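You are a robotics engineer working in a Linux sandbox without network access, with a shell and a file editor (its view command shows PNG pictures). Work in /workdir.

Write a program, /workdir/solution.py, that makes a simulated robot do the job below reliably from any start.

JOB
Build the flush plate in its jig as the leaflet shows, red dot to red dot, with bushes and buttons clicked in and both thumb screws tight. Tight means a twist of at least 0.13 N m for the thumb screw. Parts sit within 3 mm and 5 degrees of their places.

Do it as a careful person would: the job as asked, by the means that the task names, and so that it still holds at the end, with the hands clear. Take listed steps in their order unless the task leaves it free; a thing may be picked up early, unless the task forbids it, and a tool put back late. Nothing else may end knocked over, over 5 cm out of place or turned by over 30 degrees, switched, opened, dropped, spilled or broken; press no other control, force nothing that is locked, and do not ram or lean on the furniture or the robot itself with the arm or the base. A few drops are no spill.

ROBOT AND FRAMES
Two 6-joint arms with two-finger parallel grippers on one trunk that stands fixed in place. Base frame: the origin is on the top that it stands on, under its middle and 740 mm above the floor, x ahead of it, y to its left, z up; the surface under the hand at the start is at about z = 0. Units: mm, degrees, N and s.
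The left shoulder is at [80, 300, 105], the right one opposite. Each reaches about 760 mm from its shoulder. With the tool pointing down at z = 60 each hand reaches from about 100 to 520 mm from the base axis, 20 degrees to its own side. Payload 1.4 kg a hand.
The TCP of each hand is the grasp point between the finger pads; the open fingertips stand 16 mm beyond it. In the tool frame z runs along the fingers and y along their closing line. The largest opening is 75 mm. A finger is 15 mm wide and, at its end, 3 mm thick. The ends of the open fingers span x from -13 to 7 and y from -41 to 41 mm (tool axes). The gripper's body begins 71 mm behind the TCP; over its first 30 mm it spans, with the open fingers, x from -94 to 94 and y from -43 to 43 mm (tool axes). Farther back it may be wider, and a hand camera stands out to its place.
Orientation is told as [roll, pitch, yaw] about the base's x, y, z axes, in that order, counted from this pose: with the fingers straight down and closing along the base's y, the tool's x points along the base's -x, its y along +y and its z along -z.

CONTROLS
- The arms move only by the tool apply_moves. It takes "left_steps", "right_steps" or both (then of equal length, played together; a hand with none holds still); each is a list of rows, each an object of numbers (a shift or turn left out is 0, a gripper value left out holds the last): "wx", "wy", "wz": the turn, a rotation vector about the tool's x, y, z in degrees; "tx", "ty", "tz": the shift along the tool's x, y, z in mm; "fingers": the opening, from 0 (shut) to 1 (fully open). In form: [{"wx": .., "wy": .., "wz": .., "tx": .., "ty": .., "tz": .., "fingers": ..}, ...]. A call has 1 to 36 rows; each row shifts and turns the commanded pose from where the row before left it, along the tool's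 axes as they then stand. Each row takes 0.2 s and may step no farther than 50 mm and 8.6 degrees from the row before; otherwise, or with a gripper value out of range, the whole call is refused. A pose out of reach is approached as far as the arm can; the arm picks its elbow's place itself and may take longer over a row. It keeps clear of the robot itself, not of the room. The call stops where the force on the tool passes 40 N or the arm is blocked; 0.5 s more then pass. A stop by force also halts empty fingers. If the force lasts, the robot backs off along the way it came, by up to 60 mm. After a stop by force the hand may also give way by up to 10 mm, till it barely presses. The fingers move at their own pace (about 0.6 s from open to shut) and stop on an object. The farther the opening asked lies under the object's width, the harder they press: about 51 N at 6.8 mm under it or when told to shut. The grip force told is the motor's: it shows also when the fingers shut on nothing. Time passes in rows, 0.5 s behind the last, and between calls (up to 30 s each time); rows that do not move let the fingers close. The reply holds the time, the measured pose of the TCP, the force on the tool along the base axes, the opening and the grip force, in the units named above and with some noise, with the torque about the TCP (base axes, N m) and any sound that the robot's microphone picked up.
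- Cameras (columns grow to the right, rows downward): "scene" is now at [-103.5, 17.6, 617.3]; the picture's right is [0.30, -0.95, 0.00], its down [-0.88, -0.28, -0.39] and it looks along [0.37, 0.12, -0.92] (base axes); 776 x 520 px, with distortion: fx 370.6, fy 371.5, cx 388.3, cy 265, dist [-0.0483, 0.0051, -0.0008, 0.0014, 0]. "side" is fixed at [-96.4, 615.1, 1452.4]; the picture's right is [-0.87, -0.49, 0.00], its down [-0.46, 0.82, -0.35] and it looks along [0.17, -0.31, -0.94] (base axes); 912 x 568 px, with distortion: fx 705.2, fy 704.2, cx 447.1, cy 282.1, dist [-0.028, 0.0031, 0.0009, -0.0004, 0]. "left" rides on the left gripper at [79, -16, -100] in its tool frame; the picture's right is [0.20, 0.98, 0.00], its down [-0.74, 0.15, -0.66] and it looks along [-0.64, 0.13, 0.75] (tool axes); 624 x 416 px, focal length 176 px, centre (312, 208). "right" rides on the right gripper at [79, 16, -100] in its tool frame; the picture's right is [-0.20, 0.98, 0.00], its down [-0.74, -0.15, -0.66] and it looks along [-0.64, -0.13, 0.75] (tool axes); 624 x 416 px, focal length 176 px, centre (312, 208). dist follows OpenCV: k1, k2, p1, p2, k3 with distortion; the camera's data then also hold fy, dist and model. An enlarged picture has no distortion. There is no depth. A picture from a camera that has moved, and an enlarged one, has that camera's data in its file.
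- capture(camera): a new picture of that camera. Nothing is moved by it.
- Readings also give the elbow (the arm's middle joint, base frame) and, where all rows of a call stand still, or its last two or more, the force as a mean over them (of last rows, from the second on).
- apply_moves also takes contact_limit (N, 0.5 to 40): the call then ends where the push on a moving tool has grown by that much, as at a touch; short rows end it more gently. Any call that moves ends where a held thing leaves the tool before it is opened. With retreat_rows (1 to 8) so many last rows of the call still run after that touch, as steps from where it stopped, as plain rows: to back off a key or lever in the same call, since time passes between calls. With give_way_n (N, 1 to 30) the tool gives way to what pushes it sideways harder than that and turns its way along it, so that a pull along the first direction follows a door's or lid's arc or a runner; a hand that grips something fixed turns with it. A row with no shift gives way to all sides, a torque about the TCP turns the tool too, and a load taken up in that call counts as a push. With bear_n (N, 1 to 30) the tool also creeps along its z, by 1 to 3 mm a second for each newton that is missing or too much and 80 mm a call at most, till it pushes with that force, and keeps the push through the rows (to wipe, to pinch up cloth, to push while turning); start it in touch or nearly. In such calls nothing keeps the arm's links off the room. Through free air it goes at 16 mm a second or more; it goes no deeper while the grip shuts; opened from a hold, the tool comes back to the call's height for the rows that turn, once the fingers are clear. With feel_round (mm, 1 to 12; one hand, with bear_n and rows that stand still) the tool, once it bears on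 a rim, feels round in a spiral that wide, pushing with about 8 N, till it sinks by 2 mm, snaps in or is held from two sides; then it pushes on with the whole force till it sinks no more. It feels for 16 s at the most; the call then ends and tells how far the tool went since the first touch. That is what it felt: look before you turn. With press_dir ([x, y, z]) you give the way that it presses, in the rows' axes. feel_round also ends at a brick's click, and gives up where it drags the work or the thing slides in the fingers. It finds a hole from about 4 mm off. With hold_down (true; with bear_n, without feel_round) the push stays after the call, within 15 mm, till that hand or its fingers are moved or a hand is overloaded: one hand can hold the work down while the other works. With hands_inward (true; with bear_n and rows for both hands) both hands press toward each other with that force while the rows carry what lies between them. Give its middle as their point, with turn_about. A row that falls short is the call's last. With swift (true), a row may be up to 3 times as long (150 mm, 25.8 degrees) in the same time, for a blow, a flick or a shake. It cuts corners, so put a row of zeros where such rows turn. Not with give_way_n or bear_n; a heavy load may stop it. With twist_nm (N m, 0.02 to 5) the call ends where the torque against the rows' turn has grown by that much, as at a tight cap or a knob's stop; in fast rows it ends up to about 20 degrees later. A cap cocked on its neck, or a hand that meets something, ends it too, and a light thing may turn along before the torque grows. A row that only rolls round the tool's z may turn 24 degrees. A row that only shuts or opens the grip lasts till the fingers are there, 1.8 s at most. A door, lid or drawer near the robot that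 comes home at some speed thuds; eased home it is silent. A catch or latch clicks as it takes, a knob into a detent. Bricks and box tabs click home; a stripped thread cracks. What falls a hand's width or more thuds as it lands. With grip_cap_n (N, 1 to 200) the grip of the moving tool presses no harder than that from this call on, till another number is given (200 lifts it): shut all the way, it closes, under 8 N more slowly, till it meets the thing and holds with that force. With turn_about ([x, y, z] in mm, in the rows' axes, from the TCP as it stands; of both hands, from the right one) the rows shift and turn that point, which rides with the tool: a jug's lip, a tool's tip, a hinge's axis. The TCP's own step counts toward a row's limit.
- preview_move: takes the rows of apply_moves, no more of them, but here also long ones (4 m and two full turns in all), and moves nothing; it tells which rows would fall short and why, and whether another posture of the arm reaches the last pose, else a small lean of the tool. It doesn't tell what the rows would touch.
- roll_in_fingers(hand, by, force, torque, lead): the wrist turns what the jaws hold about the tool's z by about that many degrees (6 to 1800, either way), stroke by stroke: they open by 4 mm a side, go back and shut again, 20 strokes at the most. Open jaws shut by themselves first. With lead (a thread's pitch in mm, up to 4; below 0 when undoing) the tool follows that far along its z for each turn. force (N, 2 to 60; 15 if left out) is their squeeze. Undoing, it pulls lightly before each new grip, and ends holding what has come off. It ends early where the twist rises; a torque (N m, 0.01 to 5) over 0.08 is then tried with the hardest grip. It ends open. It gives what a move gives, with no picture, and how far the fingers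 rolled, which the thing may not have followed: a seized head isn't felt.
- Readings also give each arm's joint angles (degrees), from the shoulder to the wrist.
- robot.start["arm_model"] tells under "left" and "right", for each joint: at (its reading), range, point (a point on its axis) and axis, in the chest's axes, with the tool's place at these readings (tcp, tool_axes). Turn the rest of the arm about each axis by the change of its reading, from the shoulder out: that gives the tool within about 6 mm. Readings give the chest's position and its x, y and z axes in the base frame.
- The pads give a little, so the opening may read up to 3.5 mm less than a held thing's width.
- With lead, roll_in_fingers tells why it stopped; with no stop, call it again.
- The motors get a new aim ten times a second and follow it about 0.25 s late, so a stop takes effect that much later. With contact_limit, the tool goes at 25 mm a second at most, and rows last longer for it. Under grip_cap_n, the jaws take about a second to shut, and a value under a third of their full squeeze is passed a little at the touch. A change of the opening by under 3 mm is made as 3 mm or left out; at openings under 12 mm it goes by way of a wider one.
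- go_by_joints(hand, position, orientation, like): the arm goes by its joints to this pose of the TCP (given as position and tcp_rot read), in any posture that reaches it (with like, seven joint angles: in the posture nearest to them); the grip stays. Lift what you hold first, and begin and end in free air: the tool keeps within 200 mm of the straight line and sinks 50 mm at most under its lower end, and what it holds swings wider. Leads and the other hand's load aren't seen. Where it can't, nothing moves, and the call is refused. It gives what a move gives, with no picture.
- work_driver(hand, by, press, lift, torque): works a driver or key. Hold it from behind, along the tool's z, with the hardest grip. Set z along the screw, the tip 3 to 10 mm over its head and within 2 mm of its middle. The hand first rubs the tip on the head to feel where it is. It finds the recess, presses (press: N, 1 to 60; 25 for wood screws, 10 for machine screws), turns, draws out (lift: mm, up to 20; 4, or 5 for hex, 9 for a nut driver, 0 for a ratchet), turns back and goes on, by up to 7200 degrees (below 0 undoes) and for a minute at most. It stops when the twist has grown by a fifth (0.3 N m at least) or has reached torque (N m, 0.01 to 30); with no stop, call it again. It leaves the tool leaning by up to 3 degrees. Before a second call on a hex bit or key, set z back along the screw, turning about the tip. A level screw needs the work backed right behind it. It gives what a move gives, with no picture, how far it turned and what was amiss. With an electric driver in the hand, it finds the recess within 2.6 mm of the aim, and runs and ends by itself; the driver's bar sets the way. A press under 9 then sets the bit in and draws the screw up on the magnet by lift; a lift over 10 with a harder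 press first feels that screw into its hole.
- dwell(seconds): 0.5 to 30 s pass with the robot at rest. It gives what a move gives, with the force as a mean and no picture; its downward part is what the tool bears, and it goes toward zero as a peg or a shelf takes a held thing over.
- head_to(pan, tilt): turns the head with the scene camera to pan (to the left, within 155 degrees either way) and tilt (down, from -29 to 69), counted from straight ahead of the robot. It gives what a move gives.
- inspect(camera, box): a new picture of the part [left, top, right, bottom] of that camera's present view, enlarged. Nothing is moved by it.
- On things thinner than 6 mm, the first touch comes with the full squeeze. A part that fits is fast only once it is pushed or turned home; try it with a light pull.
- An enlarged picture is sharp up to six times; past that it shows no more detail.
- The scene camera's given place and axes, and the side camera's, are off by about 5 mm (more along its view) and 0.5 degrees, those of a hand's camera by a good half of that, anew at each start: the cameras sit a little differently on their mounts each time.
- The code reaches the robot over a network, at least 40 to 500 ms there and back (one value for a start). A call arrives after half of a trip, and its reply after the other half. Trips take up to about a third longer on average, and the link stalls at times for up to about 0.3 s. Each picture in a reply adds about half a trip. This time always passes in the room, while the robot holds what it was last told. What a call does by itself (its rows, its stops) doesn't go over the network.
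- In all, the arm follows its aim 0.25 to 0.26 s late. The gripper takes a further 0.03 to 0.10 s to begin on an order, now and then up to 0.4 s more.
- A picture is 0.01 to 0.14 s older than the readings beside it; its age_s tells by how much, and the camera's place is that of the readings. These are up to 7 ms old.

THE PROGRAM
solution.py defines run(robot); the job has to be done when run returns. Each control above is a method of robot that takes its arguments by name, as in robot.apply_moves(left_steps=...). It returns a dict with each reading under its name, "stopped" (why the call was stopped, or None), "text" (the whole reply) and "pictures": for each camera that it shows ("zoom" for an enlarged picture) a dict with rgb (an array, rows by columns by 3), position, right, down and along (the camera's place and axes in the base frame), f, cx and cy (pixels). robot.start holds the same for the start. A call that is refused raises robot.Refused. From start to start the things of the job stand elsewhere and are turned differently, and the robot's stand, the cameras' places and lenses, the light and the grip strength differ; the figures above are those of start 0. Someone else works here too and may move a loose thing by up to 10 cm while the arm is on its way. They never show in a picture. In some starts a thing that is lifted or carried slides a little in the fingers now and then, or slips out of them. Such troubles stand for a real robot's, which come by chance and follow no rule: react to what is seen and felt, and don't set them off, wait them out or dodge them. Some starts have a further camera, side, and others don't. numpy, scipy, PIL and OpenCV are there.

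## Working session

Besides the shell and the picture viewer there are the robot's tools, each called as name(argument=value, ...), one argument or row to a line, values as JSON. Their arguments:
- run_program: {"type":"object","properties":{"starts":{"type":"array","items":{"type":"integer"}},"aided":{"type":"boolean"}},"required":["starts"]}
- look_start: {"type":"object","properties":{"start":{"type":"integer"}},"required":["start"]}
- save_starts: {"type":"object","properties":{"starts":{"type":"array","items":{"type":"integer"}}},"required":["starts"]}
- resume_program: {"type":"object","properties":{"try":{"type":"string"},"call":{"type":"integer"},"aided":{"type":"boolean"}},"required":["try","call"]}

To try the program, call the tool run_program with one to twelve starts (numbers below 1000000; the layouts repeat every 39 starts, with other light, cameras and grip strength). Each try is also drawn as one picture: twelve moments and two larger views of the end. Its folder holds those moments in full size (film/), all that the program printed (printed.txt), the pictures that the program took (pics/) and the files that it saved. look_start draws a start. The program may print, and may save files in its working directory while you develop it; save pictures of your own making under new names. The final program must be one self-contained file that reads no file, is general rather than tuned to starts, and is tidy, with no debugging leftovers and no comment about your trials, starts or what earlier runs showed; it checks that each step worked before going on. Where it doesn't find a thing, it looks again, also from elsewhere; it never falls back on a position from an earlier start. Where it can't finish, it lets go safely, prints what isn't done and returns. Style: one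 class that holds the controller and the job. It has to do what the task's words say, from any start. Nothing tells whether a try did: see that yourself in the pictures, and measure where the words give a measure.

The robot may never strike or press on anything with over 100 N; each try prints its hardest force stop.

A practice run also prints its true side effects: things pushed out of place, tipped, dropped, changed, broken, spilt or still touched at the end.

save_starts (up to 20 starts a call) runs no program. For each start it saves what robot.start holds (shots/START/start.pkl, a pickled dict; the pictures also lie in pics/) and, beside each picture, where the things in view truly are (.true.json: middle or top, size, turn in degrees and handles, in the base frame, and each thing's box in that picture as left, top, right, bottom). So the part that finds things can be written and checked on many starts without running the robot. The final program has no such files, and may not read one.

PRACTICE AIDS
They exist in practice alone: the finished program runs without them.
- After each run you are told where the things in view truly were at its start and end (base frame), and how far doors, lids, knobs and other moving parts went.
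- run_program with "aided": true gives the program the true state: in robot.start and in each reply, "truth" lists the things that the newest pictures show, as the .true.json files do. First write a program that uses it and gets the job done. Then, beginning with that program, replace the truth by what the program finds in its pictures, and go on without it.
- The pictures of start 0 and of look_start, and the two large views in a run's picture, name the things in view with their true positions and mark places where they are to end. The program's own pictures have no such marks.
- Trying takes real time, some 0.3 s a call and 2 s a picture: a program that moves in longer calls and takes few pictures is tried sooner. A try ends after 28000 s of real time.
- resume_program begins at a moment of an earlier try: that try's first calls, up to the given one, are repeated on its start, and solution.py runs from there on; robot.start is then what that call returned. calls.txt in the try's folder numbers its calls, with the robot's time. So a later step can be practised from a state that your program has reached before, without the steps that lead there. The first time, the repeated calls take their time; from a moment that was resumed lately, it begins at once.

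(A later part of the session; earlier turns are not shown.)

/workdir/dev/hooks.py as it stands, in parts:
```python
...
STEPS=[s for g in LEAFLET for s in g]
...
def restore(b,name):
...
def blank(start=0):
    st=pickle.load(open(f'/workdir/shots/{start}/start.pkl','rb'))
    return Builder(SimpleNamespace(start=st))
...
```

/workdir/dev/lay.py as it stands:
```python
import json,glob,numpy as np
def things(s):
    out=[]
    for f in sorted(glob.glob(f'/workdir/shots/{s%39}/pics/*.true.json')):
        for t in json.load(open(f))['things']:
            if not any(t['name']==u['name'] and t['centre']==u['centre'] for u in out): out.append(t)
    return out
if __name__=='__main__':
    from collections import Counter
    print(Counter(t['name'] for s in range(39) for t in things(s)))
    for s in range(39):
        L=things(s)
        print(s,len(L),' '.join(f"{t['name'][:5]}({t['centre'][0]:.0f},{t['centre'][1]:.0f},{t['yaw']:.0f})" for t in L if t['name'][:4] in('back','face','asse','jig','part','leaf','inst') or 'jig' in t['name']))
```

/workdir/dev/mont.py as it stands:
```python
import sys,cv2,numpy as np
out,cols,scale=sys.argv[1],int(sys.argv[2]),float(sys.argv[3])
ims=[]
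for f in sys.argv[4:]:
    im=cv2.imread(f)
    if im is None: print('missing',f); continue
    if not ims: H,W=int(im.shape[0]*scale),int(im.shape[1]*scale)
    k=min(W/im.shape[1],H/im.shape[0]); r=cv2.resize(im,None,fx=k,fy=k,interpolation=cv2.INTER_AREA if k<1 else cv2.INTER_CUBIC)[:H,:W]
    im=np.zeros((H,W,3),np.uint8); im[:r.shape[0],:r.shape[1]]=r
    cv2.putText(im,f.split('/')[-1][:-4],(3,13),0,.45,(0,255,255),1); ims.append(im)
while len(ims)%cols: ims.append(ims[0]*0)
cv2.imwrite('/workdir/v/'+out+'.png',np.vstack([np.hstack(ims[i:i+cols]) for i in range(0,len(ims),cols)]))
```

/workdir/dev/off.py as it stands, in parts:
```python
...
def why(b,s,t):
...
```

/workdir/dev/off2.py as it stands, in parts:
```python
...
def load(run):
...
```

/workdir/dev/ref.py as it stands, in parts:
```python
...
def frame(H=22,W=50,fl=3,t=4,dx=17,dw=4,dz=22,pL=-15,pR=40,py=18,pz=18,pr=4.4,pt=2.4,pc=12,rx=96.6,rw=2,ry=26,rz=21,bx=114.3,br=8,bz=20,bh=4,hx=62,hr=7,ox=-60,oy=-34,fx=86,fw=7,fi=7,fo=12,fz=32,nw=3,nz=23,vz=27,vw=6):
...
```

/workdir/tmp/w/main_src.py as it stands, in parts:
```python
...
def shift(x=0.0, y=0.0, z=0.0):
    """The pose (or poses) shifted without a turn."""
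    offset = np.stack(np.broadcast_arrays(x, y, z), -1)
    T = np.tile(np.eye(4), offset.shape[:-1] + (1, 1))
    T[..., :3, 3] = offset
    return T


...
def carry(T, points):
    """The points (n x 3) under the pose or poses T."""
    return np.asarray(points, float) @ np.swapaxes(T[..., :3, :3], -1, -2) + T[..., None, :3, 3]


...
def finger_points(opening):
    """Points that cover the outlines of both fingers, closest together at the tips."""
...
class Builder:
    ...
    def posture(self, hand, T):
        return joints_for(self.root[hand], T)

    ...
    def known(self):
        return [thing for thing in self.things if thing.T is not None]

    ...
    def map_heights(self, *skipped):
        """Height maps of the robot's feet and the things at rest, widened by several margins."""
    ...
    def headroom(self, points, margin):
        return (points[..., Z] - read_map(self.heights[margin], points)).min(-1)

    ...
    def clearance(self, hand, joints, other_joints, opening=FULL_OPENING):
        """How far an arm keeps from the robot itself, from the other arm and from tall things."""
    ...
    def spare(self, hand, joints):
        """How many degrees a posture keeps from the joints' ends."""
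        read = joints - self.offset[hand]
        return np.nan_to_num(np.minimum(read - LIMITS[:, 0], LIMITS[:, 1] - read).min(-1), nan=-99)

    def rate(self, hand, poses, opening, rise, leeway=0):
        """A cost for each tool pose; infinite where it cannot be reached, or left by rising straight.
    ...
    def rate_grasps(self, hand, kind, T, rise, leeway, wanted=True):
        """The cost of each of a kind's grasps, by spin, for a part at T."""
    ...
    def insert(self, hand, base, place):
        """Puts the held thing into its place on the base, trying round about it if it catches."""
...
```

View /workdir/v/a.png

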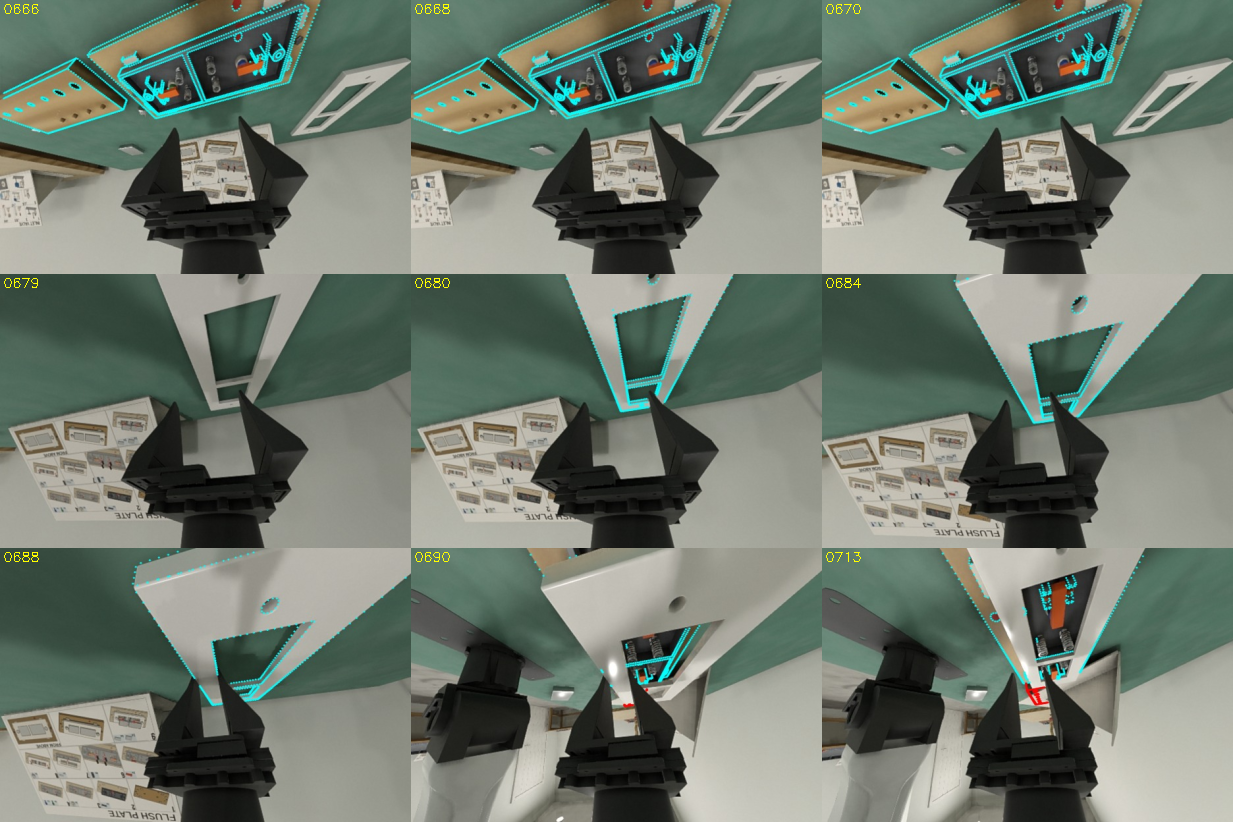

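```bash
cd /workdir/runs; sed -n 905,926p 040_start118/log.txt | cut -c1-200; echo; sed -n 218,246p 042_start189/log.txt | grep -v " see " | cut -c1-200
```

```text
[ 557  729.0] see r rack  OK sup 0.93 seen 0.92 chi 2.1 d [ 1.7 -2.6 -0.7 -0.5 -0.2 -0.3] [265.7 -38.5  -0.1] tilt 0.1 yaw -89.7
[ 557  729.0] see r frame  NO sup 0.00 seen 0.00 chi 0.0 d [0. 0. 0. 0. 0. 0.] [293.8 281.3  17.1] tilt 0.2 yaw -90.2
[ 557  729.0] see r plate  NO sup 0.00 seen 0.00 chi 0.0 d [0. 0. 0. 0. 0. 0.] [294.2 281.3  33.1] tilt 0.1 yaw -90.4
[ 558  729.0] see r screw  OK sup 0.51 seen 1.00 chi 9.9 d [-0.2  0.6 -0.9  0.8 -0.   0.4] [ 273.1 -236.1   11. ] tilt 90.1 yaw -176.5
[ 558  729.0] SHOVE screw [ 273.1 -236.1   11. ] tilt 90.1 yaw -176.5 left cost 1.2 q [-70.  51.  58.  44.  12.  22.] tilt 30 [ 267.2 -210.    19. ] -> [ 267.2 -235.    19. ]
[ 559  729.0]   apply r 8   -> [ 377.9 -303.   215.4] F [-2.1  1.4 -3.9] w 74.9 0.1  
[ 560  732.9]   apply l 25  f=75 -> [ 268.1 -211.5   77.9] F [-3.8 10.  -3.8] w 74.9 0.1  
[ 561  738.6] see l jig  NO sup 0.00 seen 0.00 chi 0.0 d [0. 0. 0. 0. 0. 0.] [294.  281.2  -0.6] tilt 0.1 yaw -89.8
[ 561  738.6] see l rack  OK sup 0.99 seen 1.00 chi 2.6 d [ 3.8 -2.2  1.7 -0.2 -0.8 -0.2] [265.4 -38.4  -0.1] tilt 0.1 yaw -89.5
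[ 561  738.6] see l frame  NO sup 0.00 seen 0.00 chi 0.0 d [0. 0. 0. 0. 0. 0.] [293.8 281.4  17.1] tilt 0.2 yaw -90.2
[ 561  738.6] see l plate  NO sup 0.00 seen 0.00 chi 0.0 d [0. 0. 0. 0. 0. 0.] [294.2 281.3  33.1] tilt 0.1 yaw -90.4
[ 562  738.6] see l screw  OK sup 0.78 seen 1.00 chi 1.9 d [ 0.1 -0.3 -0.6  0.2  0.1  0.2] [ 273.2 -236.1   11. ] tilt 90.1 yaw -176.6
[ 563  738.6]   apply l 1 {'grip_cap_n': 15} f=0 -> [ 268.3 -213.    77.1] F [ 1.2 -2.8  1.4] w 0.5 0.0  
[ 564  744.5]   apply l 5   -> [ 263.1 -213.6   54.3] F [ 1.9 -4.3  1.4] w 0.5 0.0  
[ 565  746.1]   apply l 1   -> [ 264.7 -213.3   55.9] F [-2.6  7.6 -1.5] w 0.5 0.0  
[ 566  747.0]   apply l 5 {'contact_limit': 12}  -> [ 263.1 -213.4   55.3] F [-1.   4.2 -1.4] w 0.5 0.2 stopped in row 2 (left hand): the force on the tool changed by as much as was asked; the command
[ 567  748.0]   apply l 8   -> [ 263.6 -212.7  127.8] F [  4.2 -11.6   4.5] w 0.5 0.2  {'the left forearm leant on something, up to 6 N': ''}
[ 568  750.4]   apply l 1  f=75 -> [ 263.  -213.2  127.8] F [-0.8  3.3 -0.9] w 74.9 0.1  
[ 569  752.5] see l jig  NO sup 0.00 seen 0.00 chi 0.0 d [0. 0. 0. 0. 0. 0.] [294.  281.2  -0.6] tilt 0.1 yaw -89.8
[ 569  752.5] see l rack  OK sup 0.99 seen 1.00 chi 0.6 d [ 1.8 -0.2  0.5 -0.  -0.4  0. ] [265.2 -38.4  -0.1] tilt 0.1 yaw -89.5
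[ 569  752.5] see l frame  NO sup 0.00 seen 0.00 chi 0.0 d [0. 0. 0. 0. 0. 0.] [293.8 281.4  17.1] tilt 0.2 yaw -90.2
[ 569  752.5] see l plate  NO sup 0.00 seen 0.00 chi 0.0 d [0. 0. 0. 0. 0. 0.] [294.2 281.3  33.1] tilt 0.1 yaw -90.3

[ 132  211.5] TRUTH bush l est-true [ 0.3 -0.4 -0.8] deep 0.7 side 0.6 tilt 2  0.6 
[ 133  211.5]   apply l 1   -> [292.9 222.8  47.7] F [-1.2  0.6 -0.4] w 16.4 56.6  
[ 134  213.1]   apply l 1   -> [294.9 221.5  49.8] F [-3.2  0.9  0. ] w 16.4 57.4  
[ 135  214.0]   apply l 4   -> [294.3 221.4  42.3] F [-0.5 -0.1  0.6] w 16.4 57.3  
[ 135  215.6] SINK bush True from [ 1.1 -0.1 10.7] to [ 0.6 -0.2  3.2] early 2.5
[ 137  215.6]   apply l 1   -> [292.3 223.   39.2] F [ 1.1 -0.5  8.6] w 16.4 56.7  
[ 139  216.8]   apply l 1   -> [292.  224.1  38.6] F [ 1.6 -0.6 14.2] w 16.4 57.0  
[ 141  218.0]   apply l 1   -> [291.  223.3  37.1] F [ 0.3 -0.4 20.1] w 16.4 56.9  
[ 143  219.2]   apply l 1   -> [288.7 225.2  33.7] F [-1.  -2.1 24.6] w 16.4 57.2  
[ 145  220.4]   apply l 1   -> [292.1 222.9  38. ] F [ 0.9  0.5 14.5] w 16.5 57.0  {'heard': 'snap'}
[ 146  221.6]   apply l 1   -> [292.8 222.6  40.2] F [ 2.1 -0.8  3.9] w 16.4 56.9  {'heard': 'pop'}
[ 147  222.5]   apply l 1   -> [292.5 221.6  40.2] F [1.1 1.2 2.8] w 16.4 56.9  
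[ 148  223.5]   apply l 1  f=26 -> [292.1 221.9  39.8] F [ 1.3 -0.3  2. ] w 26.4 0.1  
[ 149  224.7]   apply l 5   -> [293.  222.9  83.8] F [-0.4 -0.4 -2.3] w 26.4 0.1  
[ 151  226.4] DONE fit bush True [ 0.4 -0.1  0.7] tilt 0.8 yaw -0.1
[ 151  226.4] DUMP c151.pkl
[ 151  226.4] STEP fit blue rod
[ 151  226.4] PLAN blue rod [165.3 171.2   7. ] tilt 80.6 yaw -8.7 left cost 9.0 rise 6 w 14 q [-43. -12. 139.  52.   1.  35.] tilt 2 via [272.7 504.2   7. ] tilt 80.0 yaw 150.0
[ 152  226.4]   apply l 17  f=75 -> [170.7 167.8  75.7] F [-0.4  2.7 -0.7] w 75.0 0.1  
[ 155  233.4]   apply l 1  f=38 -> [170.4 167.8  75.7] F [ 1.4 -0.9  0.8] w 38.0 0.1  
[ 157  235.6]   apply l 5   -> [170.  166.1  37.9] F [-0.1  0.1  1. ] w 38.0 0.1  
```

```bash
cd /workdir/runs; grep -E "STEP|PLAN|SHOVE|DONE|SETBACK|SITS|CRASH|PREVIEW" 042_start182/log.txt | cut -c1-210 | head -50
```

```text
[   0    0.0] STEP survey 
[ 106  209.0] DONE survey lost ['small button']
[ 106  209.0] STEP fit frame
[ 106  209.0] PLAN frame [162.8 -15.8  -0. ] tilt 0.0 yaw -96.4 right cost 2.5 rise 6 w 7 q [ 59.  12. 115.  53.   0. -65.] tilt 0 
[ 131  242.5] DONE fit frame True [ 0.2 -0.3 -0.4] tilt 0.1 yaw 0.1
[ 131  242.5] STEP fit bush
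[ 131  242.5] PLAN bush [ 473.9 -527.5    8. ] tilt 1.0 yaw -2.2 right cost 1.4 rise 6 w 18 q [-28.  46.  61.  58.  -4. -18.] tilt 15 
[ 171  287.6] DONE fit bush True [ 0.  -0.  -0.1] tilt 0.8 yaw -0.1
[ 171  287.6] STEP fit bush
[ 171  287.6] SHOVE bush [ 593.7 -741.7    8. ] tilt 0.9 yaw 12.7 right cost 10.6 q [-38.  70.  41.  16.  10.  98.] tilt 54 [ 605.4 -752.9   21.6] -> [ 493.  -700.5   21.6]
[ 189  328.3] SHOVED None
[ 407  705.3] SETBACK put in a bush : no bush is found
[ 413  719.6] STEP fit bush
[ 608 1052.9] SETBACK put in a bush : no bush is found
[ 616 1067.0] STEP fit bush
[ 812 1396.2] SETBACK put in a bush : no bush is found
[ 818 1409.6] STEP fit bush
[ 989 1711.4] SHOVE bush [ 546.2 -722.3    9. ] tilt 84.3 yaw -155.5 right cost 8.5 q [-43.  62.  51.  17.   1. -59.] tilt 50 [ 570.9 -722.    16.5] -> [ 446.9 -721.8   16.5]
[ 993 1718.4] SHOVED None
[1155 2009.4] SHOVE bush [ 545.8 -722.5    9. ] tilt 83.4 yaw -154.9 right cost 8.5 q [-43.  62.  51.  17.   1. -59.] tilt 50 [ 570.5 -722.3   16.5] -> [ 446.5 -722.    16.5]
[1159 2016.6] SHOVED [ 546.7 -723.4    9.1] tilt 93.0 yaw -159.1
[1159 2016.6] SHOVE bush [ 546.7 -723.4    9.1] tilt 93.0 yaw -159.1 right cost 8.5 q [-43.  63.  50.  18.   1. -59.] tilt 50 [ 571.4 -723.    16.5] -> [ 447.4 -722.7   16.5]
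[1178 2052.3] SHOVED [ 472.1 -714.7    9.1] tilt 89.0 yaw 82.0
[1178 2052.3] SHOVE bush [ 472.1 -714.7    9.1] tilt 89.0 yaw 82.0 right cost 5.8 q [-39.  55.  54.  39. -30. -64.] tilt 43 [ 487.5 -711.3   26.1] -> [ 367.8 -678.9   26.1]
[1200 2089.3] SHOVED [ 390.7 -707.2    9.1] tilt 91.1 yaw 84.5
[1200 2089.3] PLAN bush [ 390.7 -707.2    9.1] tilt 91.1 yaw 84.5 right cost 21.0 rise 6 w 18 q [-45.  49.  62.  50. -24. -46.] tilt 31 via [ 311. -130.    9.] tilt 90.0 yaw 180.0
[1220 2122.0] PLAN bush [ 311. -130.    9.] tilt 90.0 yaw 180.0 right cost 17.7 rise 6 w 18 q [ 29.  20. 105.  55.   0. -29.] tilt 0 via [189.2 -99.5   9. ] tilt 90.0 yaw -30.0
[1238 2149.6] PLAN bush [189.2 -99.5   9. ] tilt 90.0 yaw -30.0 right cost 19.6 rise 6 w 18 q [ 63.  -1. 130.  51.   1.  87.] tilt 0 via [190.8 -70.5   9. ] tilt 90.0 yaw 150.0
[1256 2177.2] PLAN bush [190.8 -70.5   9. ] tilt 90.0 yaw 150.0 right cost 19.6 rise 6 w 18 q [ 50.   6. 123.  52.   1. -80.] tilt 0 via [219.2 -39.5   9. ] tilt 90.0 yaw -30.0
[1275 2205.2] PLAN bush [219.2 -39.5   9. ] tilt 90.0 yaw -30.0 right cost 19.6 rise 6 w 18 q [ 63.  13. 114.  53.   1.  87.] tilt 0 via [190.8 -40.5   9. ] tilt 90.0 yaw 150.0
[1293 2233.2] PLAN bush [190.8 -40.5   9. ] tilt 90.0 yaw 150.0 right cost 19.4 rise 6 w 18 q [ 36.  27. 112.  58.  34. -61.] tilt 37 via [309.2 -99.5   9. ] tilt 90.0 yaw -30.0
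[1311 2263.5] PLAN bush [309.2 -99.5   9. ] tilt 90.0 yaw -30.0 right cost 19.8 rise 6 w 18 q [ 48.  13. 116.  50.  -7. 102.] tilt 8 via [220.8 -70.5   9. ] tilt 90.0 yaw 150.0
[1329 2292.4] PLAN bush [220.8 -70.5   9. ] tilt 90.0 yaw 150.0 right cost 19.6 rise 6 w 18 q [ 46.  10. 119.  52.   1. -76.] tilt 0 via [220.8 -70.5   9. ] tilt 90.0 yaw 150.0
[1347 2315.6] SETBACK put in a bush : the bush cannot be got hold of
[1351 2319.3] STEP fit bush
[1351 2319.3] PLAN bush [220.8 -70.5   9. ] tilt 90.0 yaw 150.0 right cost 19.6 rise 6 w 18 q [ 46.  10. 119.  52.   1. -76.] tilt 0 via [219.2 -69.5   9. ] tilt 90.0 yaw -30.0
[1370 2348.7] PLAN bush [219.2 -69.5   9. ] tilt 90.0 yaw -30.0 right cost 19.6 rise 6 w 18 q [ 61.   8. 121.  52.   1.  89.] tilt 0 via [219.2 -39.5   9. ] tilt 90.0 yaw -30.0
[1390 2373.8] PLAN bush [219.2 -39.5   9. ] tilt 90.0 yaw -30.0 right cost 19.6 rise 6 w 18 q [ 63.  13. 114.  53.   1.  87.] tilt 0 via [219.2 -39.5   9. ] tilt 90.0 yaw -30.0
[1401 2388.0] CRASH ~~~^^^^^^^^^^^^^
```

```bash
cd /workdir/runs; grep -E "recognise" 042_start182/log.txt | grep -E "\[ ?5[2-6][0-9]\. +-7[0-4][0-9]\.\]" | grep bush | cut -c1-170 | head -30; python3 - <<'EOF'
import pickle
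f=open('/workdir/runs/042_start189/rec.pkl','rb'); last={}
n=0
while True:
    try: k,kw,r=pickle.load(f)
    except Exception: break
    if k!='follow': n+=1
    if 'truth' in r and n in(150,151,190,250,300,400):
        L=r['truth'] if isinstance(r['truth'],list) else r['truth']['things']
        print(n,[ (u['centre'],u.get('foot_top_z')) for u in L if 'bush' in u['name']])
EOF
```

```text
[ 189  328.3] recognise 189 [ 552. -724.] bush -> None  bush:0.63(0.86,0) bush:0.63(0.87,0) bush:0.60(0.87,0)
[ 200  361.8] recognise 200 [ 548. -732.] bush -> screw [ 544.9 -723.9   11.1] tilt 89.3 yaw 128.3 bush:0.64(0.84,0) screw:0.61(0.77,0) bush:0.60(0.83,0)
[ 256  443.9] recognise 256 [ 550. -730.] bush -> screw [ 546.3 -728.1   11.1] tilt 89.3 yaw 130.9 bush:0.61(0.86,0) bush:0.60(0.84,0) bush:0.59(0.86,0)
[ 267  476.8] recognise 267 [ 538. -724.] bush -> None  bush:0.60(0.79,0) bush:0.58(0.79,0) bush:0.58(0.79,0)
[ 268  476.8] recognise 268 [ 560. -728.] bush -> None  bush:0.58(0.76,0) bush:0.57(0.77,0) bush:0.56(0.75,0)
[ 283  511.3] recognise 283 [ 546. -730.] bush -> screw [ 545.  -724.1   11.1] tilt 90.7 yaw 129.4 bush:0.67(0.84,0) screw:0.60(0.77,0) bush:0.59(0.84,0)
[ 351  631.1] recognise 351 [ 550. -732.] bush -> screw [ 551.1 -733.3   11.1] tilt 87.3 yaw 119.8 screw:0.66(0.77,0) bush:0.65(0.83,0) screw:0.64(0.77,0)
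[ 364  653.1] recognise 364 [ 548. -730.] bush -> screw [ 544.3 -723.9   11.1] tilt 89.0 yaw 122.7 bush:0.64(0.82,0) bush:0.64(0.83,0) bush:0.62(0.82,0)
[ 383  669.5] recognise 383 [ 558. -724.] bush -> None  bush:0.50(0.40,0) bush:0.50(0.39,0) bush:0.46(0.40,0)
[ 412  719.6] recognise 412 [ 548. -732.] bush -> screw [ 548.8 -731.9   11.1] tilt 86.7 yaw 113.8 screw:0.62(0.77,0) bush:0.62(0.83,0) bush:0.62(0.82,0)
[ 418  730.9] recognise 418 [ 548. -730.] bush -> screw [ 544.1 -723.9   11.1] tilt 90.7 yaw 115.3 bush:0.65(0.83,0) screw:0.64(0.76,0) bush:0.64(0.83,0)
[ 463  797.5] recognise 463 [ 548. -732.] bush -> screw [ 552.  -737.2   11. ] tilt 88.6 yaw 123.9 screw:0.64(0.77,0) bush:0.64(0.83,0) bush:0.63(0.83,0)
[ 497  868.5] recognise 497 [ 546. -730.] bush -> screw [ 543.6 -723.7   11.1] tilt 90.9 yaw 114.4 bush:0.66(0.84,0) screw:0.63(0.76,0) bush:0.60(0.83,0)
[ 564  998.8] recognise 564 [ 546. -730.] bush -> screw [ 543.8 -724.1   11.1] tilt 91.2 yaw 112.2 bush:0.66(0.84,0) screw:0.63(0.76,0) screw:0.59(0.76,0)
[ 613 1067.0] recognise 613 [ 548. -730.] bush -> screw [ 549.3 -733.4   11.1] tilt 86.9 yaw 112.8 screw:0.63(0.78,0) bush:0.61(0.80,0) bush:0.60(0.81,0)
[ 621 1082.8] recognise 621 [ 546. -730.] bush -> screw [ 543.9 -724.1   11.1] tilt 90.5 yaw 109.6 bush:0.64(0.83,0) bush:0.61(0.84,0) bush:0.60(0.83,0)
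[ 693 1212.2] recognise 693 [ 556. -736.] bush -> screw [ 558.5 -738.5   11.1] tilt 88.1 yaw 136.9 bush:0.60(0.85,0) bush:0.59(0.84,0) bush:0.56(0.85,0)
[ 694 1212.2] recognise 694 [ 544. -724.] bush -> screw [ 558.3 -740.3   11.1] tilt 91.1 yaw 124.5 bush:0.59(0.85,0) bush:0.58(0.74,1) screw:0.56(0.77,0)
[ 699 1221.7] recognise 699 [ 546. -730.] bush -> screw [ 543.8 -723.9   11.1] tilt 91.1 yaw 114.1 bush:0.65(0.83,0) screw:0.63(0.77,0) bush:0.63(0.83,0)
[ 717 1239.5] recognise 717 [ 560. -730.] bush -> None  bush:0.51(0.40,0) bush:0.47(0.40,0) bush:0.47(0.41,0)
[ 747 1296.1] recognise 747 [ 548. -732.] bush -> screw [ 551.2 -733.4   11.1] tilt 87.9 yaw 120.1 screw:0.65(0.77,0) screw:0.65(0.76,0) bush:0.64(0.84,0)
[ 759 1321.5] recognise 759 [ 556. -732.] bush -> screw [ 559.7 -740.2   11.1] tilt 89.5 yaw 121.2 bush:0.59(0.87,0) bush:0.59(0.85,0) bush:0.57(0.85,0)
[ 769 1341.5] recognise 769 [ 546. -730.] bush -> screw [ 552.3 -714.5   11.1] tilt 90.9 yaw 112.3 bush:0.65(0.83,0) bush:0.63(0.83,0) bush:0.63(0.83,0)
[ 786 1358.4] recognise 786 [ 558. -726.] bush -> None  bush:0.48(0.40,0) bush:0.46(0.40,0) bush:0.44(0.38,1)
[ 817 1409.6] recognise 817 [ 550. -736.] bush -> screw [ 549.3 -733.3   11.1] tilt 87.5 yaw 109.5 screw:0.62(0.78,0) bush:0.62(0.81,0) bush:0.60(0.81,0)
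[ 823 1420.8] recognise 823 [ 546. -730.] bush -> screw [ 544.5 -723.6   11.1] tilt 88.6 yaw 122.7 bush:0.66(0.83,0) bush:0.65(0.83,0) bush:0.63(0.83,0)
[ 840 1440.0] recognise 840 [ 556. -724.] bush -> None  bush:0.47(0.42,0) bush:0.45(0.39,1) bush:0.43(0.38,-1)
[ 869 1486.9] recognise 869 [ 550. -734.] bush -> screw [ 552.  -734.3   11. ] tilt 87.7 yaw 119.5 screw:0.66(0.77,0) bush:0.64(0.84,0) screw:0.64(0.77,0)
[ 904 1561.7] recognise 904 [ 548. -730.] bush -> screw [ 544.7 -723.7   11.1] tilt 89.1 yaw 126.5 bush:0.67(0.85,0) screw:0.62(0.77,0) bush:0.62(0.84,0)
[ 922 1579.0] recognise 922 [ 558. -726.] bush -> None  bush:0.49(0.43,0) bush:0.47(0.43,0) bush:0.45(0.41,1)
150 [([295.0, 342.0, 23.0], [14.0, 32.0]), ([294.0, 218.0, 24.0], [15.0, 33.0])]
151 [([295.0, 342.0, 23.0], [14.0, 32.0]), ([294.0, 218.0, 24.0], [15.0, 33.0])]
190 [([295.0, 342.0, 23.0], [14.0, 32.0]), ([294.0, 218.0, 24.0], [15.0, 33.0])]
250 [([295.0, 342.0, 23.0], [14.0, 32.0]), ([294.0, 218.0, 24.0], [15.0, 33.0])]
300 [([295.0, 343.0, 23.0], [14.0, 32.0]), ([294.0, 218.0, 24.0], [15.0, 33.0])]
400 [([295.0, 342.0, 23.0], [14.0, 32.0]), ([294.0, 218.0, 24.0], [15.0, 33.0])]
```

```bash
cd /workdir; python3 - <<'EOF'
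import pickle,glob
c=0
for d in glob.glob('/workdir/runs/04[02]_*'):
    f=open(d+'/rec.pkl','rb')
    while True:
        try: k,kw,r=pickle.load(f)
        except Exception: break
        if 'heard' in r and k!='apply_moves': print(d[-12:],k,r['heard'])
EOF
grep -E "see . bush" runs/042_start182/log.txt | sed -n '14,32p' | cut -c1-150; ls runs/042_start182/o | grep -E "^(0189|0200|0283|0989|099.|115.|1178|1200|120.)" | tr '\n' ' '; cd runs/042_start182/o; python3 /workdir/dev/mont.py a 4 0.5 0189.jpg 0200.jpg 0283.jpg 0989.jpg 0992.jpg 1158.jpg 1178.jpg 1203.jpg 1207.jpg 1223.jpg 1227.jpg 1241.jpg
```

```text
[1158 2016.6] see r bush  NO sup 0.23 seen 1.01 chi 10.4 d [-4.7  1.1 -1.5  1.5  2.6  0. ] [ 545.8 -722.5    9. ] tilt 83.4 yaw -154.9
[1159 2016.6] see r bush  OK sup 0.51 seen 1.01 chi 3.7 d [-5.8 -0.8 -2.2 -0.1  1.   0.3] [ 546.7 -723.4    9.1] tilt 93.0 yaw -159.1
[1162 2023.4] see r bush  OK sup 0.46 seen 1.00 chi 3.9 d [-2.8 -1.5 -1.6  0.7 -0.6  0.2] [ 547.2 -722.6    9.1] tilt 92.2 yaw -159.5
[1178 2052.3] see r bush  OK sup 0.65 seen 0.76 chi 1.6 d [-3.2  0.3  1.6  0.   0.  -0.1] [ 472.1 -714.7    9.1] tilt 89.0 yaw 82.0
[1182 2058.2] see r bush  OK sup 0.62 seen 0.80 chi 4.4 d [-2.5  0.8  0.7  0.  -0.4 -0.5] [ 470.7 -714.3    9.2] tilt 88.5 yaw 82.1
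[1200 2089.3] see r bush  OK sup 0.74 seen 1.01 chi 1.2 d [-2.4 -0.5  1.7 -0.1  0.1  0.1] [ 390.7 -707.2    9.1] tilt 91.1 yaw 84.5
[1203 2094.2] see r bush  OK sup 0.69 seen 1.00 chi 2.5 d [-2.7 -0.4  1.9  0.2 -0.2 -0.5] [ 390.6 -707.3    9.1] tilt 90.9 yaw 84.3
[1207 2100.5] see r bush  OK sup 0.76 seen 1.01 chi 3.3 d [-1.9 -0.4  1.3  0.1 -0.4  0.3] [ 390.6 -707.1    9.2] tilt 90.7 yaw 84.3
[1213 2108.3] see r bush held OK sup 0.84 seen 0.63 chi 0.9 d [-0.2  0.1  1.1  0.1 -1.1  0.1] [ 387.7 -704.7   21. ] tilt 89.3 yaw 84.1
[1223 2125.0] see r bush  OK sup 0.73 seen 1.00 chi 1.2 d [ 0.9  1.2  3.7 -0.4  1.3 -0.4] [ 307. -131.    9.] tilt 91.3 yaw -179.6
[1227 2129.8] see r bush  OK sup 0.72 seen 1.00 chi 1.2 d [ 1.  -0.7 -0.6 -0.1  0.3 -0.1] [ 307.  -130.9    9. ] tilt 91.5 yaw -179.6
[1231 2135.4] see r bush held OK sup 0.60 seen 0.66 chi 1.6 d [ 0.2 -0.1  0.   0.5 -1.9 -0.1] [ 305.3 -132.1   40.6] tilt 89.7 yaw -180.0
[1241 2152.0] see r bush  OK sup 0.74 seen 1.01 chi 0.5 d [ 1.1 -1.  -0.2 -0.7  0.9 -0.6] [ 188.9 -100.5    9. ] tilt 90.9 yaw -29.3
[1245 2156.7] see r bush  OK sup 0.73 seen 1.00 chi 1.9 d [ 1.   0.2 -0.7 -0.2  0.4 -0.3] [ 189.  -100.4    9. ] tilt 91.1 yaw -29.2
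[1249 2162.2] see r bush held OK sup 0.71 seen 0.65 chi 6.2 d [ 3.4  0.3 -2.3  0.6 -2.5  0. ] [ 188.  -100.    25.3] tilt 88.6 yaw -29.5
[1259 2179.6] see r bush  OK sup 0.74 seen 1.00 chi 1.3 d [ 1.5 -2.3 -0.4 -0.8  1.4 -0.9] [191.7 -68.3   9. ] tilt 91.4 yaw 150.8
[1263 2184.4] see r bush  OK sup 0.76 seen 1.00 chi 2.9 d [ 1.5 -0.4  0.4 -0.3  0.3 -0.1] [191.5 -68.1   9. ] tilt 91.5 yaw 150.8
[1268 2191.0] see r bush held OK sup 0.70 seen 0.65 chi 0.5 d [-0.2 -0.1 -0.2 -0.7 -0.2 -0.1] [190.6 -69.4  23.7] tilt 91.3 yaw 151.6
[1278 2207.9] see r bush  OK sup 0.75 seen 1.00 chi 0.5 d [ 0.8 -1.2  1.6  0.3  0.5  0.9] [220.2 -41.4   9. ] tilt 90.5 yaw -30.3
0189.jpg 0200.jpg 0283.jpg 0989.jpg 0991.jpg 0992.jpg 0993.jpg 0997.jpg 0998.jpg 0999.jpg 1150.jpg 1151.jpg 1153.jpg 1155.jpg 1157.jpg 1158.jpg 1159.jpg 1178.jpg 1200.jpg 1202.jpg 1203.jpg 1207.jpg 
```

View /workdir/v/a.png

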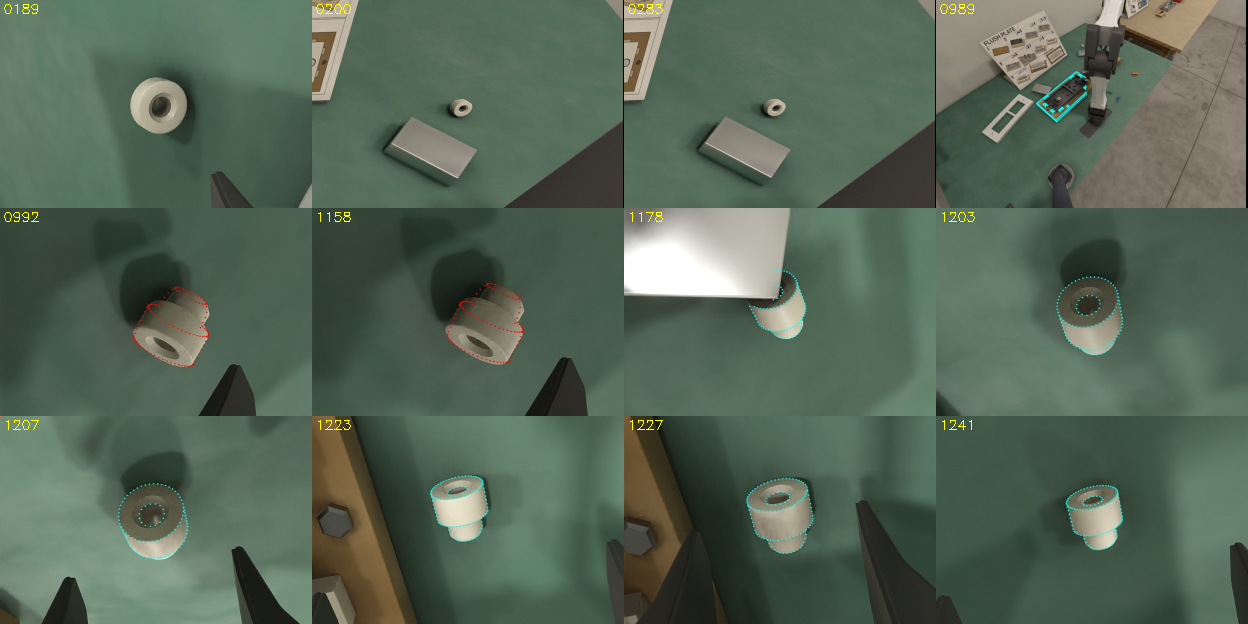

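```bash
cd /workdir/tmp/w; cat /workdir/dev/off.py | head -60; python3 - <<'EOF'
import pickle
f=open('/workdir/runs/042_start182/rec.pkl','rb'); last={}
n=0
while True:
    try: k,kw,r=pickle.load(f)
    except Exception: break
    if k!='follow': n+=1
    if 'truth' in r and n in(174,189,992,1178,1203):
        L=r['truth'] if isinstance(r['truth'],list) else r['truth']['things']
        print(n,[ (u['centre'],u['tilt']) for u in L if 'bush' in u['name'] or 'button' in u['name']])
EOF
```

```text
import sys; sys.path.insert(0,'/workdir/dev')
from hooks import *
from lay import things
NAMES={'back frame':'frame','face plate':'plate','blue push rod':'blue rod','green push rod':'green rod','guide bush':'bush','thumb screw':'screw'}
def true_pose(u):
    name=NAMES.get(u['name'],u['name']); k=KINDS[name]; yaw,tilt=u['yaw'],u['tilt']
    if 45<tilt<135: R=about(Z,yaw+(180 if name=='screw' else -90))@about(Y,tilt)
    else: R=about(Z,yaw)@about(Y,tilt if tilt>20 else 0)
    T=shift(*u['centre'])@R@shift(*-k.model.middle)
    low=carry(T,k.model.corners)[:,2].min()
    if abs(low)<2.5: T=shift(z=-low)@T
    return name,T
def scenario(s):
    b=blank(s); L=things(s)
    for u in L:
        if NAMES.get(u['name'],u['name']) not in KINDS: continue
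        name,T=true_pose(u)
        if b.missing(name): b.assume(b.missing(name)[0],T,(1,)*6)
    sp=[u for u in L if u['name']=='spring']; mid=np.mean([u['centre'] for u in sp],0)
    rack=shift(*mid[:2])@about(Z,sp[0]['yaw'])@shift(40,-24)
    view=b.lenses['scene']; view.eye=b.eye(view); b.chart(view)
    wood=coloured(view,'wood'); sc=lambda T:sample(wood,project(view,carry(T,level_grid(np.arange(-150,150,10),np.arange(-70,70,10),18).reshape(-1,3)))[None]).mean()
    jigs=[shift(x,y)@about(Z,-90) for x in(245,295) for y in range(-320,331,50)] if s%39!=22 else [shift(406,201)@about(Z,-135)]
    jigs=[T for T in jigs if norm(T[:2,3]-rack[:2,3])>270]
    b.assume(b.rack,rack,(1,)*6); b.assume(b.jig,max(jigs,key=sc),(1,)*6)
    b.green[:]=False; b.not_green[:]=False; b.chart(view)
    for h in HANDS: b.rest[h]=b.folded(h,65)
    return b
def why(b,s,t):
    b.map_heights(); k=t.kind; txt=''
    for h in HANDS:
        P=(t.T@k.spins[:,None]@k.grasps).reshape(-1,4,4); W=np.tile(k.widths,len(k.spins)); ok=(P[:,2,2]<-.5)&(np.abs(P[:,2,1])<.3); P,W=P[ok],W[ok]
        q=b.posture(h,P); sp=b.spare(h,q); ok=sp>2
        txt+=f' {h[0]} r={norm(b.middle(t)[:2]-BASE[h][:2]):.0f} spare {sp.max():.0f}'
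        if ok.any():
            P,q,W=P[ok],q[ok],W[ok]; cl=b.clearance(h,q,b.rest[OTHER[h]]); ti=np.array([b.headroom(carry(p,finger_points(w+8)),1) for p,w in zip(P,W)]); ov=b.headroom(carry(P,b.bodies[h]),10)
            txt+=f' n{len(P)} clear {cl.max():.0f} tight {ti.max():.1f} over {ov.max():.0f} all {((cl>5)&(ti>.8)&(ov>5)).sum()}'
    print('WHY',s,t.name,b.middle(t).round(),short(t.T)[short(t.T).index('tilt'):],'room',read_map(b.room,b.middle(t),CELL).round(),txt)
if __name__=='__main__':
    for s in map(int,sys.argv[1:]):
        b=scenario(s); out=[]
        for n,(name,base,place) in enumerate(STEPS):
            base=b.first(base); goal=base.T@place
            c=[t for t in b.known() if t.name==name and not t.built]
            if not c:
                out.append(name[:3]+'?'); continue
            w=name[:3]+':'
            for _ in range(4):
                for lee in(0,1):
                    p=min((b.plan(t,goal,lee) for t in c),key=lambda p:p.cost)
                    if p.cost<np.inf: break
                t=p.thing
                if p.cost==np.inf: w+='FAIL'; why(b,s,t); break
                w+=f"{p.hand[0]}{p.cost:.0f}"+'*'*lee
                if p.stop is None: break
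                t.T=p.stop[1]
            out.append(w); t.T=goal; t.built=True
        print(s,b.jig.T[:2,3].round(),' '.join(out),flush=True)
174 [([294.0, -258.0, 23.0], 0), ([438.0, -244.0, 8.0], 0), ([593.0, -742.0, 9.0], 0), ([476.0, -659.0, 8.0], 0)]
189 [([294.0, -258.0, 23.0], 0), ([438.0, -244.0, 8.0], 0), ([546.0, -723.0, 9.0], 65), ([476.0, -659.0, 8.0], 0)]
992 [([294.0, -258.0, 23.0], 0), ([438.0, -244.0, 8.0], 0), ([546.0, -723.0, 9.0], 65), ([476.0, -659.0, 8.0], 0)]
1178 [([294.0, -258.0, 23.0], 0), ([438.0, -244.0, 8.0], 0), ([471.0, -711.0, 9.0], 88), ([476.0, -655.0, 8.0], 0)]
1203 [([294.0, -258.0, 23.0], 0), ([438.0, -244.0, 8.0], 0), ([391.0, -703.0, 9.0], 90), ([476.0, -655.0, 8.0], 0)]
```

```bash
cd /workdir/tmp/w; cat > b1.py <<'EOF'
import sys; sys.path.insert(0,'/workdir/dev')
from off import *
b=blank(26); restore(b,'/workdir/runs/042_start182/c171.pkl')
t=[t for t in b.known() if t.name=='bush' and not t.built][0]
why(b,26,t)
k=t.kind; h='right'
b.map_heights()
P=(t.T@k.spins[:,None]@k.grasps).reshape(-1,4,4)
q=b.posture(h,P); sp=b.spare(h,q); i=np.flatnonzero(sp>0)
for j in i[:12]: print(round(np.degrees(np.arccos(-P[j,2,2]))),q[j].round(),sp[j].round(1),b.spare(h,b.posture(h,shift(z=6)@P[j])).round(1),b.headroom(carry(P[j],finger_points(25)),1).round(1),b.clearance(h,q[j],b.rest['left']).round(1), b.rate(h,P[j][None],25,6,0), b.rate(h,P[j][None],22,6,1))
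goal=[b.frame.T@p for n,_,p in STEPS if n=='bush'][1]
b.map_heights(t)
tilts=np.degrees(np.arctan2(k.grasps[:,0,2],-k.grasps[:,2,2])).round(1)
for h in HANDS:
    c=b.rate_grasps(h,k,goal,12,0).min(0); print(h,'puts',sorted(set(tilts[np.isfinite(c)])))
    for spot in[(200,-60),(400,-100),(450,-500),(200,-600)]:
        up=shift(*spot,1.5)@k.rests[0]; c=b.rate_grasps(h,k,up,6,0).min(0); print(h,spot,'up',sorted(set(tilts[np.isfinite(c)])))
        ly=shift(*spot,1.5)@k.rests[2]; c=b.rate_grasps(h,k,ly,6,0).min(0); print(h,spot,'ly',sorted(set(tilts[np.isfinite(c)])))
EOF
python3 b1.py | sed 's/np.float64//g; s/[()]//g' | cut -c1-220
```

```text
WHY 26 bush [ 594. -742.    9.] tilt 0.9 yaw 12.7 room 121.0  l r=1170 spare -99 r r=693 spare -27
113 [-28. 101.  28. -72. -45.  24.] 0.6 3.4 -20.8 -54.0 [inf] [inf]
113 [-28. 100.  30. -73. -45.  24.] 2.7 5.2 -18.5 -54.0 [inf] [inf]
113 [-28. 100.  30. -72. -45.  24.] 2.0 4.6 -18.1 -54.0 [inf] [inf]
105 [-28.  88.  47. -67. -47.  17.] 18.9 19.0 -11.2 -49.0 [inf] [inf]
105 [-28.  88.  47. -67. -47.  17.] 18.7 18.9 -8.8 -47.0 [inf] [inf]
105 [-28.  88.  46. -67. -47.  17.] 18.5 19.3 -11.0 -49.0 [inf] [inf]
105 [-28.  88.  47. -67. -47.  17.] 19.0 19.2 -8.6 -47.0 [inf] [inf]
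98 [-28.  80.  55. -56. -49.   8.] 26.9 27.5 -1.2 -40.0 [inf] [inf]
98 [-28.  80.  55. -56. -49.   8.] 27.3 27.9 1.3 -36.0 [inf] [inf]
98 [-28.  80.  54. -56. -49.   8.] 26.5 27.2 -1.1 -40.0 [inf] [inf]
98 [-28.  80.  55. -56. -49.   8.] 27.0 27.5 1.4 -36.0 [inf] [inf]
90 [-28.  74.  57. -41. -49.  -0.] 29.4 29.7 9.1 -30.0 [inf] [inf]
left puts []
left 200, -60 up [-45.0, -37.5, -30.0, -22.5, -15.0, -7.5, 0.0, 7.5, 15.0, 22.5, 30.0, 37.5, 45.0]
left 200, -60 ly [-127.5, -120.0, -112.5, -105.0, -97.5, -90.0, -82.5, -75.0, 52.5, 60.0, 67.5, 75.0, 82.5, 90.0, 97.5, 105.0, 112.5, 120.0, 127.5]
left 400, -100 up []
left 400, -100 ly []
left 450, -500 up []
left 450, -500 ly []
left 200, -600 up []
left 200, -600 ly []
right puts [-22.5, -15.0, -7.5, 0.0, 7.5, 15.0, 22.5, 30.0, 37.5, 45.0]
right 200, -60 up [-45.0, -37.5, -30.0, -22.5, -15.0, -7.5, 0.0, 7.5, 15.0, 22.5, 30.0, 37.5, 45.0]
right 200, -60 ly [-127.5, -120.0, -112.5, -105.0, -97.5, -90.0, -82.5, 52.5, 60.0, 67.5, 75.0, 82.5, 90.0, 97.5, 105.0, 112.5, 120.0, 127.5]
right 400, -100 up []
right 400, -100 ly []
right 450, -500 up [-45.0, -37.5, -30.0, -22.5, -15.0, -7.5, 0.0, 7.5, 15.0, 22.5, 30.0, 37.5, 45.0]
right 450, -500 ly [90.0, 97.5, 105.0, 112.5]
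right 200, -600 up [-45.0, -37.5, -30.0, -22.5, -15.0, -7.5, 0.0, 7.5, 15.0, 22.5, 30.0, 37.5, 45.0]
right 200, -600 ly [-127.5, -120.0, -112.5, -105.0, -97.5, -90.0, -82.5, 120.0, 127.5]
```

```bash
cd /workdir/runs/042_start158; sed -n '/^\[ 18[0-4] /p;/^\[ 21[0-9] /p;/^\[ 43[0-3] /p' log.txt | cut -c1-175; cd o; python3 /workdir/dev/mont.py a 3 0.66 0183.jpg 0184.jpg 0211.jpg 0214.jpg 0432.jpg 0433.jpg
```

```text
[ 180  302.3]   apply r 1   -> [ 409.3 -765.8   29.7] F [ 4.  -3.8 -1.2] w 16.7 49.6  
[ 181  303.4] see r bush held OK sup 0.68 seen 0.76 chi 2.9 d [-0.5  2.2 -0.5  0.4  0.6 -0.4] [ 404.  -786.8   19.9] tilt 1.0 yaw 2.1
[ 182  303.4]   apply r 14   -> [ 296.5 -380.6   85.7] F [3.9 0.2 1.7] w 16.7 50.0  
[ 183  307.8] see r jig  OK sup 0.89 seen 0.35 chi 0.7 d [-0.7  0.1  0.6  0.1  0.1 -0.2] [ 295.6 -321.8    0. ] tilt 0.2 yaw -90.1
[ 183  307.8] see r rack  OK sup 0.85 seen 0.87 chi 0.3 d [ 0.9 -0.1 -0.2 -0.   0.   0.1] [ 265.2 -642.3    0.2] tilt 0.1 yaw -90.1
[ 183  307.8] see r frame  OK sup 0.76 seen 0.96 chi 1.3 d [ 0.1  0.3  0.1 -0.   0.1  0. ] [ 296.2 -321.6   17.5] tilt 0.0 yaw -90.0
[ 184  307.8] see r frame  OK sup 0.80 seen 0.90 chi 0.6 d [ 0.   0.   0.  -0.  -0.1 -0.1] [ 296.2 -321.6   17.6] tilt 0.1 yaw -90.0
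[ 184  307.8] see r bush held NO sup 0.00 seen 0.00 chi 0.0 d [0. 0. 0. 0. 0. 0.] [ 301.4 -386.7   80.1] tilt 1.7 yaw 44.9
[ 184  307.8] SETBACK put in a bush : the bush or its place is not seen
[ 210  346.8] see r jig  OK sup 0.76 seen 0.70 chi 0.8 d [-0.2 -1.1 -0.3 -0.   0.1  0.4] [ 295.6 -321.8    0. ] tilt 0.2 yaw -90.1
[ 210  346.8] see r rack  OK sup 0.95 seen 0.97 chi 0.8 d [-0.1 -0.2  0.7 -0.  -0.1  0. ] [ 265.1 -641.9    0.2] tilt 0.1 yaw -90.1
[ 210  346.8] see r frame  OK sup 0.75 seen 0.95 chi 0.1 d [-0. -0. -0. -0.  0. -0.] [ 296.2 -321.6   17.5] tilt 0.1 yaw -90.0
[ 211  346.8] see r frame  OK sup 0.74 seen 0.94 chi 0.1 d [ 0.1 -0.2  0.1 -0.  -0.  -0. ] [ 296.2 -321.6   17.5] tilt 0.1 yaw -90.0
[ 211  346.8] see r bush held OK sup 0.60 seen 0.62 chi 9.9 d [-0.1 -0.6 -0.8  1.   1.4 -0.2] [ 297.  -386.7   73.3] tilt 1.8 yaw 89.6
[ 211  346.8] TRUTH bush r est-true [-0.2 -0.2 -0.7] deep 0.4 side 0.6 tilt 1  1.8 
[ 212  346.8]   apply r 5   -> [ 294.6 -378.2   51.5] F [0.4 0.4 1. ] w 16.7 50.2  
[ 213  350.3]   apply r 1   -> [ 294.9 -378.9   51.9] F [ 0.4  0.2 -0.7] w 16.7 50.0  
[ 214  351.4] see r frame  OK sup 0.75 seen 0.85 chi 1.0 d [ 0.8 -0.3  0.  -0.1  0.1 -0.3] [ 296.2 -321.6   17.5] tilt 0.1 yaw -90.0
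[ 214  351.4] see r bush held OK sup 0.73 seen 0.66 chi 3.9 d [ 0.  -0.4 -0.4 -0.4 -0.4 -0.1] [ 295.5 -382.3   33.6] tilt 0.5 yaw 90.3
[ 214  351.4] TRUTH bush r est-true [ 0.4 -0.7 -0.4] deep 0.5 side 0.7 tilt 2  0.5 
[ 215  351.4]   apply r 1   -> [ 295.6 -379.7   50.1] F [ 1.3 -0.4  1.1] w 16.7 50.2  
[ 216  353.3]   apply r 4   -> [ 294.4 -379.6   47.5] F [ 1.8 -0.7  5.2] w 16.7 50.0  
[ 217  355.0]   apply r 16   -> [ 294.6 -378.5   47.2] F [-1.6 -0.1  5.4] w 16.7 50.0  
[ 217  359.1] SINK bush False from [ 0.2  0.5 10.2] to [-0.8  1.7  7.5] early 0.0
[ 218  359.1]   apply r 1   -> [ 294.7 -380.3   52.2] F [-3.8  2.1 -0.9] w 16.7 49.7  
[ 219  360.2] see r frame  OK sup 0.75 seen 0.84 chi 1.5 d [ 0.6  0.2 -0.2 -0.  -0.2  0.1] [ 296.2 -321.6   17.5] tilt 0.1 yaw -90.0
[ 219  360.2] see r bush held OK sup 0.74 seen 0.66 chi 4.6 d [ 0.1 -0.7 -0.7 -0.9 -0.7 -0.1] [ 295.1 -383.3   33.8] tilt 1.0 yaw 89.7
[ 219  360.2] TRUTH bush r est-true [-0.1 -0.7 -0.3] deep 0.1 side 0.7 tilt 1  1.0 
[ 430  706.8] see r green rod held OK sup 0.91 seen 0.73 chi 5.9 d [ 1.9 -0.6 -1.2  2.2  1.1 -0.1] [ -12.  -609.3   23.5] tilt 83.3 yaw -2.1
[ 431  706.8]   apply r 15   -> [ 290.6 -378.   135.8] F [-1.1 -0.3 -3.1] w 12.8 29.5  
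[ 432  711.3] see r jig  OK sup 0.89 seen 0.22 chi 0.1 d [-0.6 -0.6 -0.7 -0.1  0.1 -0. ] [ 295.8 -321.4   -0. ] tilt 0.1 yaw -90.0
[ 432  711.3] see r rack  OK sup 0.93 seen 0.86 chi 0.9 d [ 0.2 -0.5 -0.1  0.1  0.1 -0.1] [ 266.1 -641.6    0.1] tilt 0.1 yaw -89.9
[ 432  711.3] see r frame  OK sup 0.77 seen 0.97 chi 0.6 d [ 0.1 -0.1 -0.  -0.  -0.   0.1] [ 295.3 -321.8   17.6] tilt 0.0 yaw -90.0
[ 433  711.3] see r frame  OK sup 0.78 seen 0.97 chi 1.0 d [-0.1 -0.4  0.3 -0.  -0.   0.1] [ 295.3 -321.8   17.6] tilt 0.0 yaw -90.0
[ 433  711.3] see r green rod held NO sup 0.00 seen 0.00 chi 0.0 d [0. 0. 0. 0. 0. 0.] [ 295.3 -384.   138. ] tilt 0.6 yaw -0.1
[ 433  711.3] SETBACK put in a green rod : the green rod or its place is not seen
```

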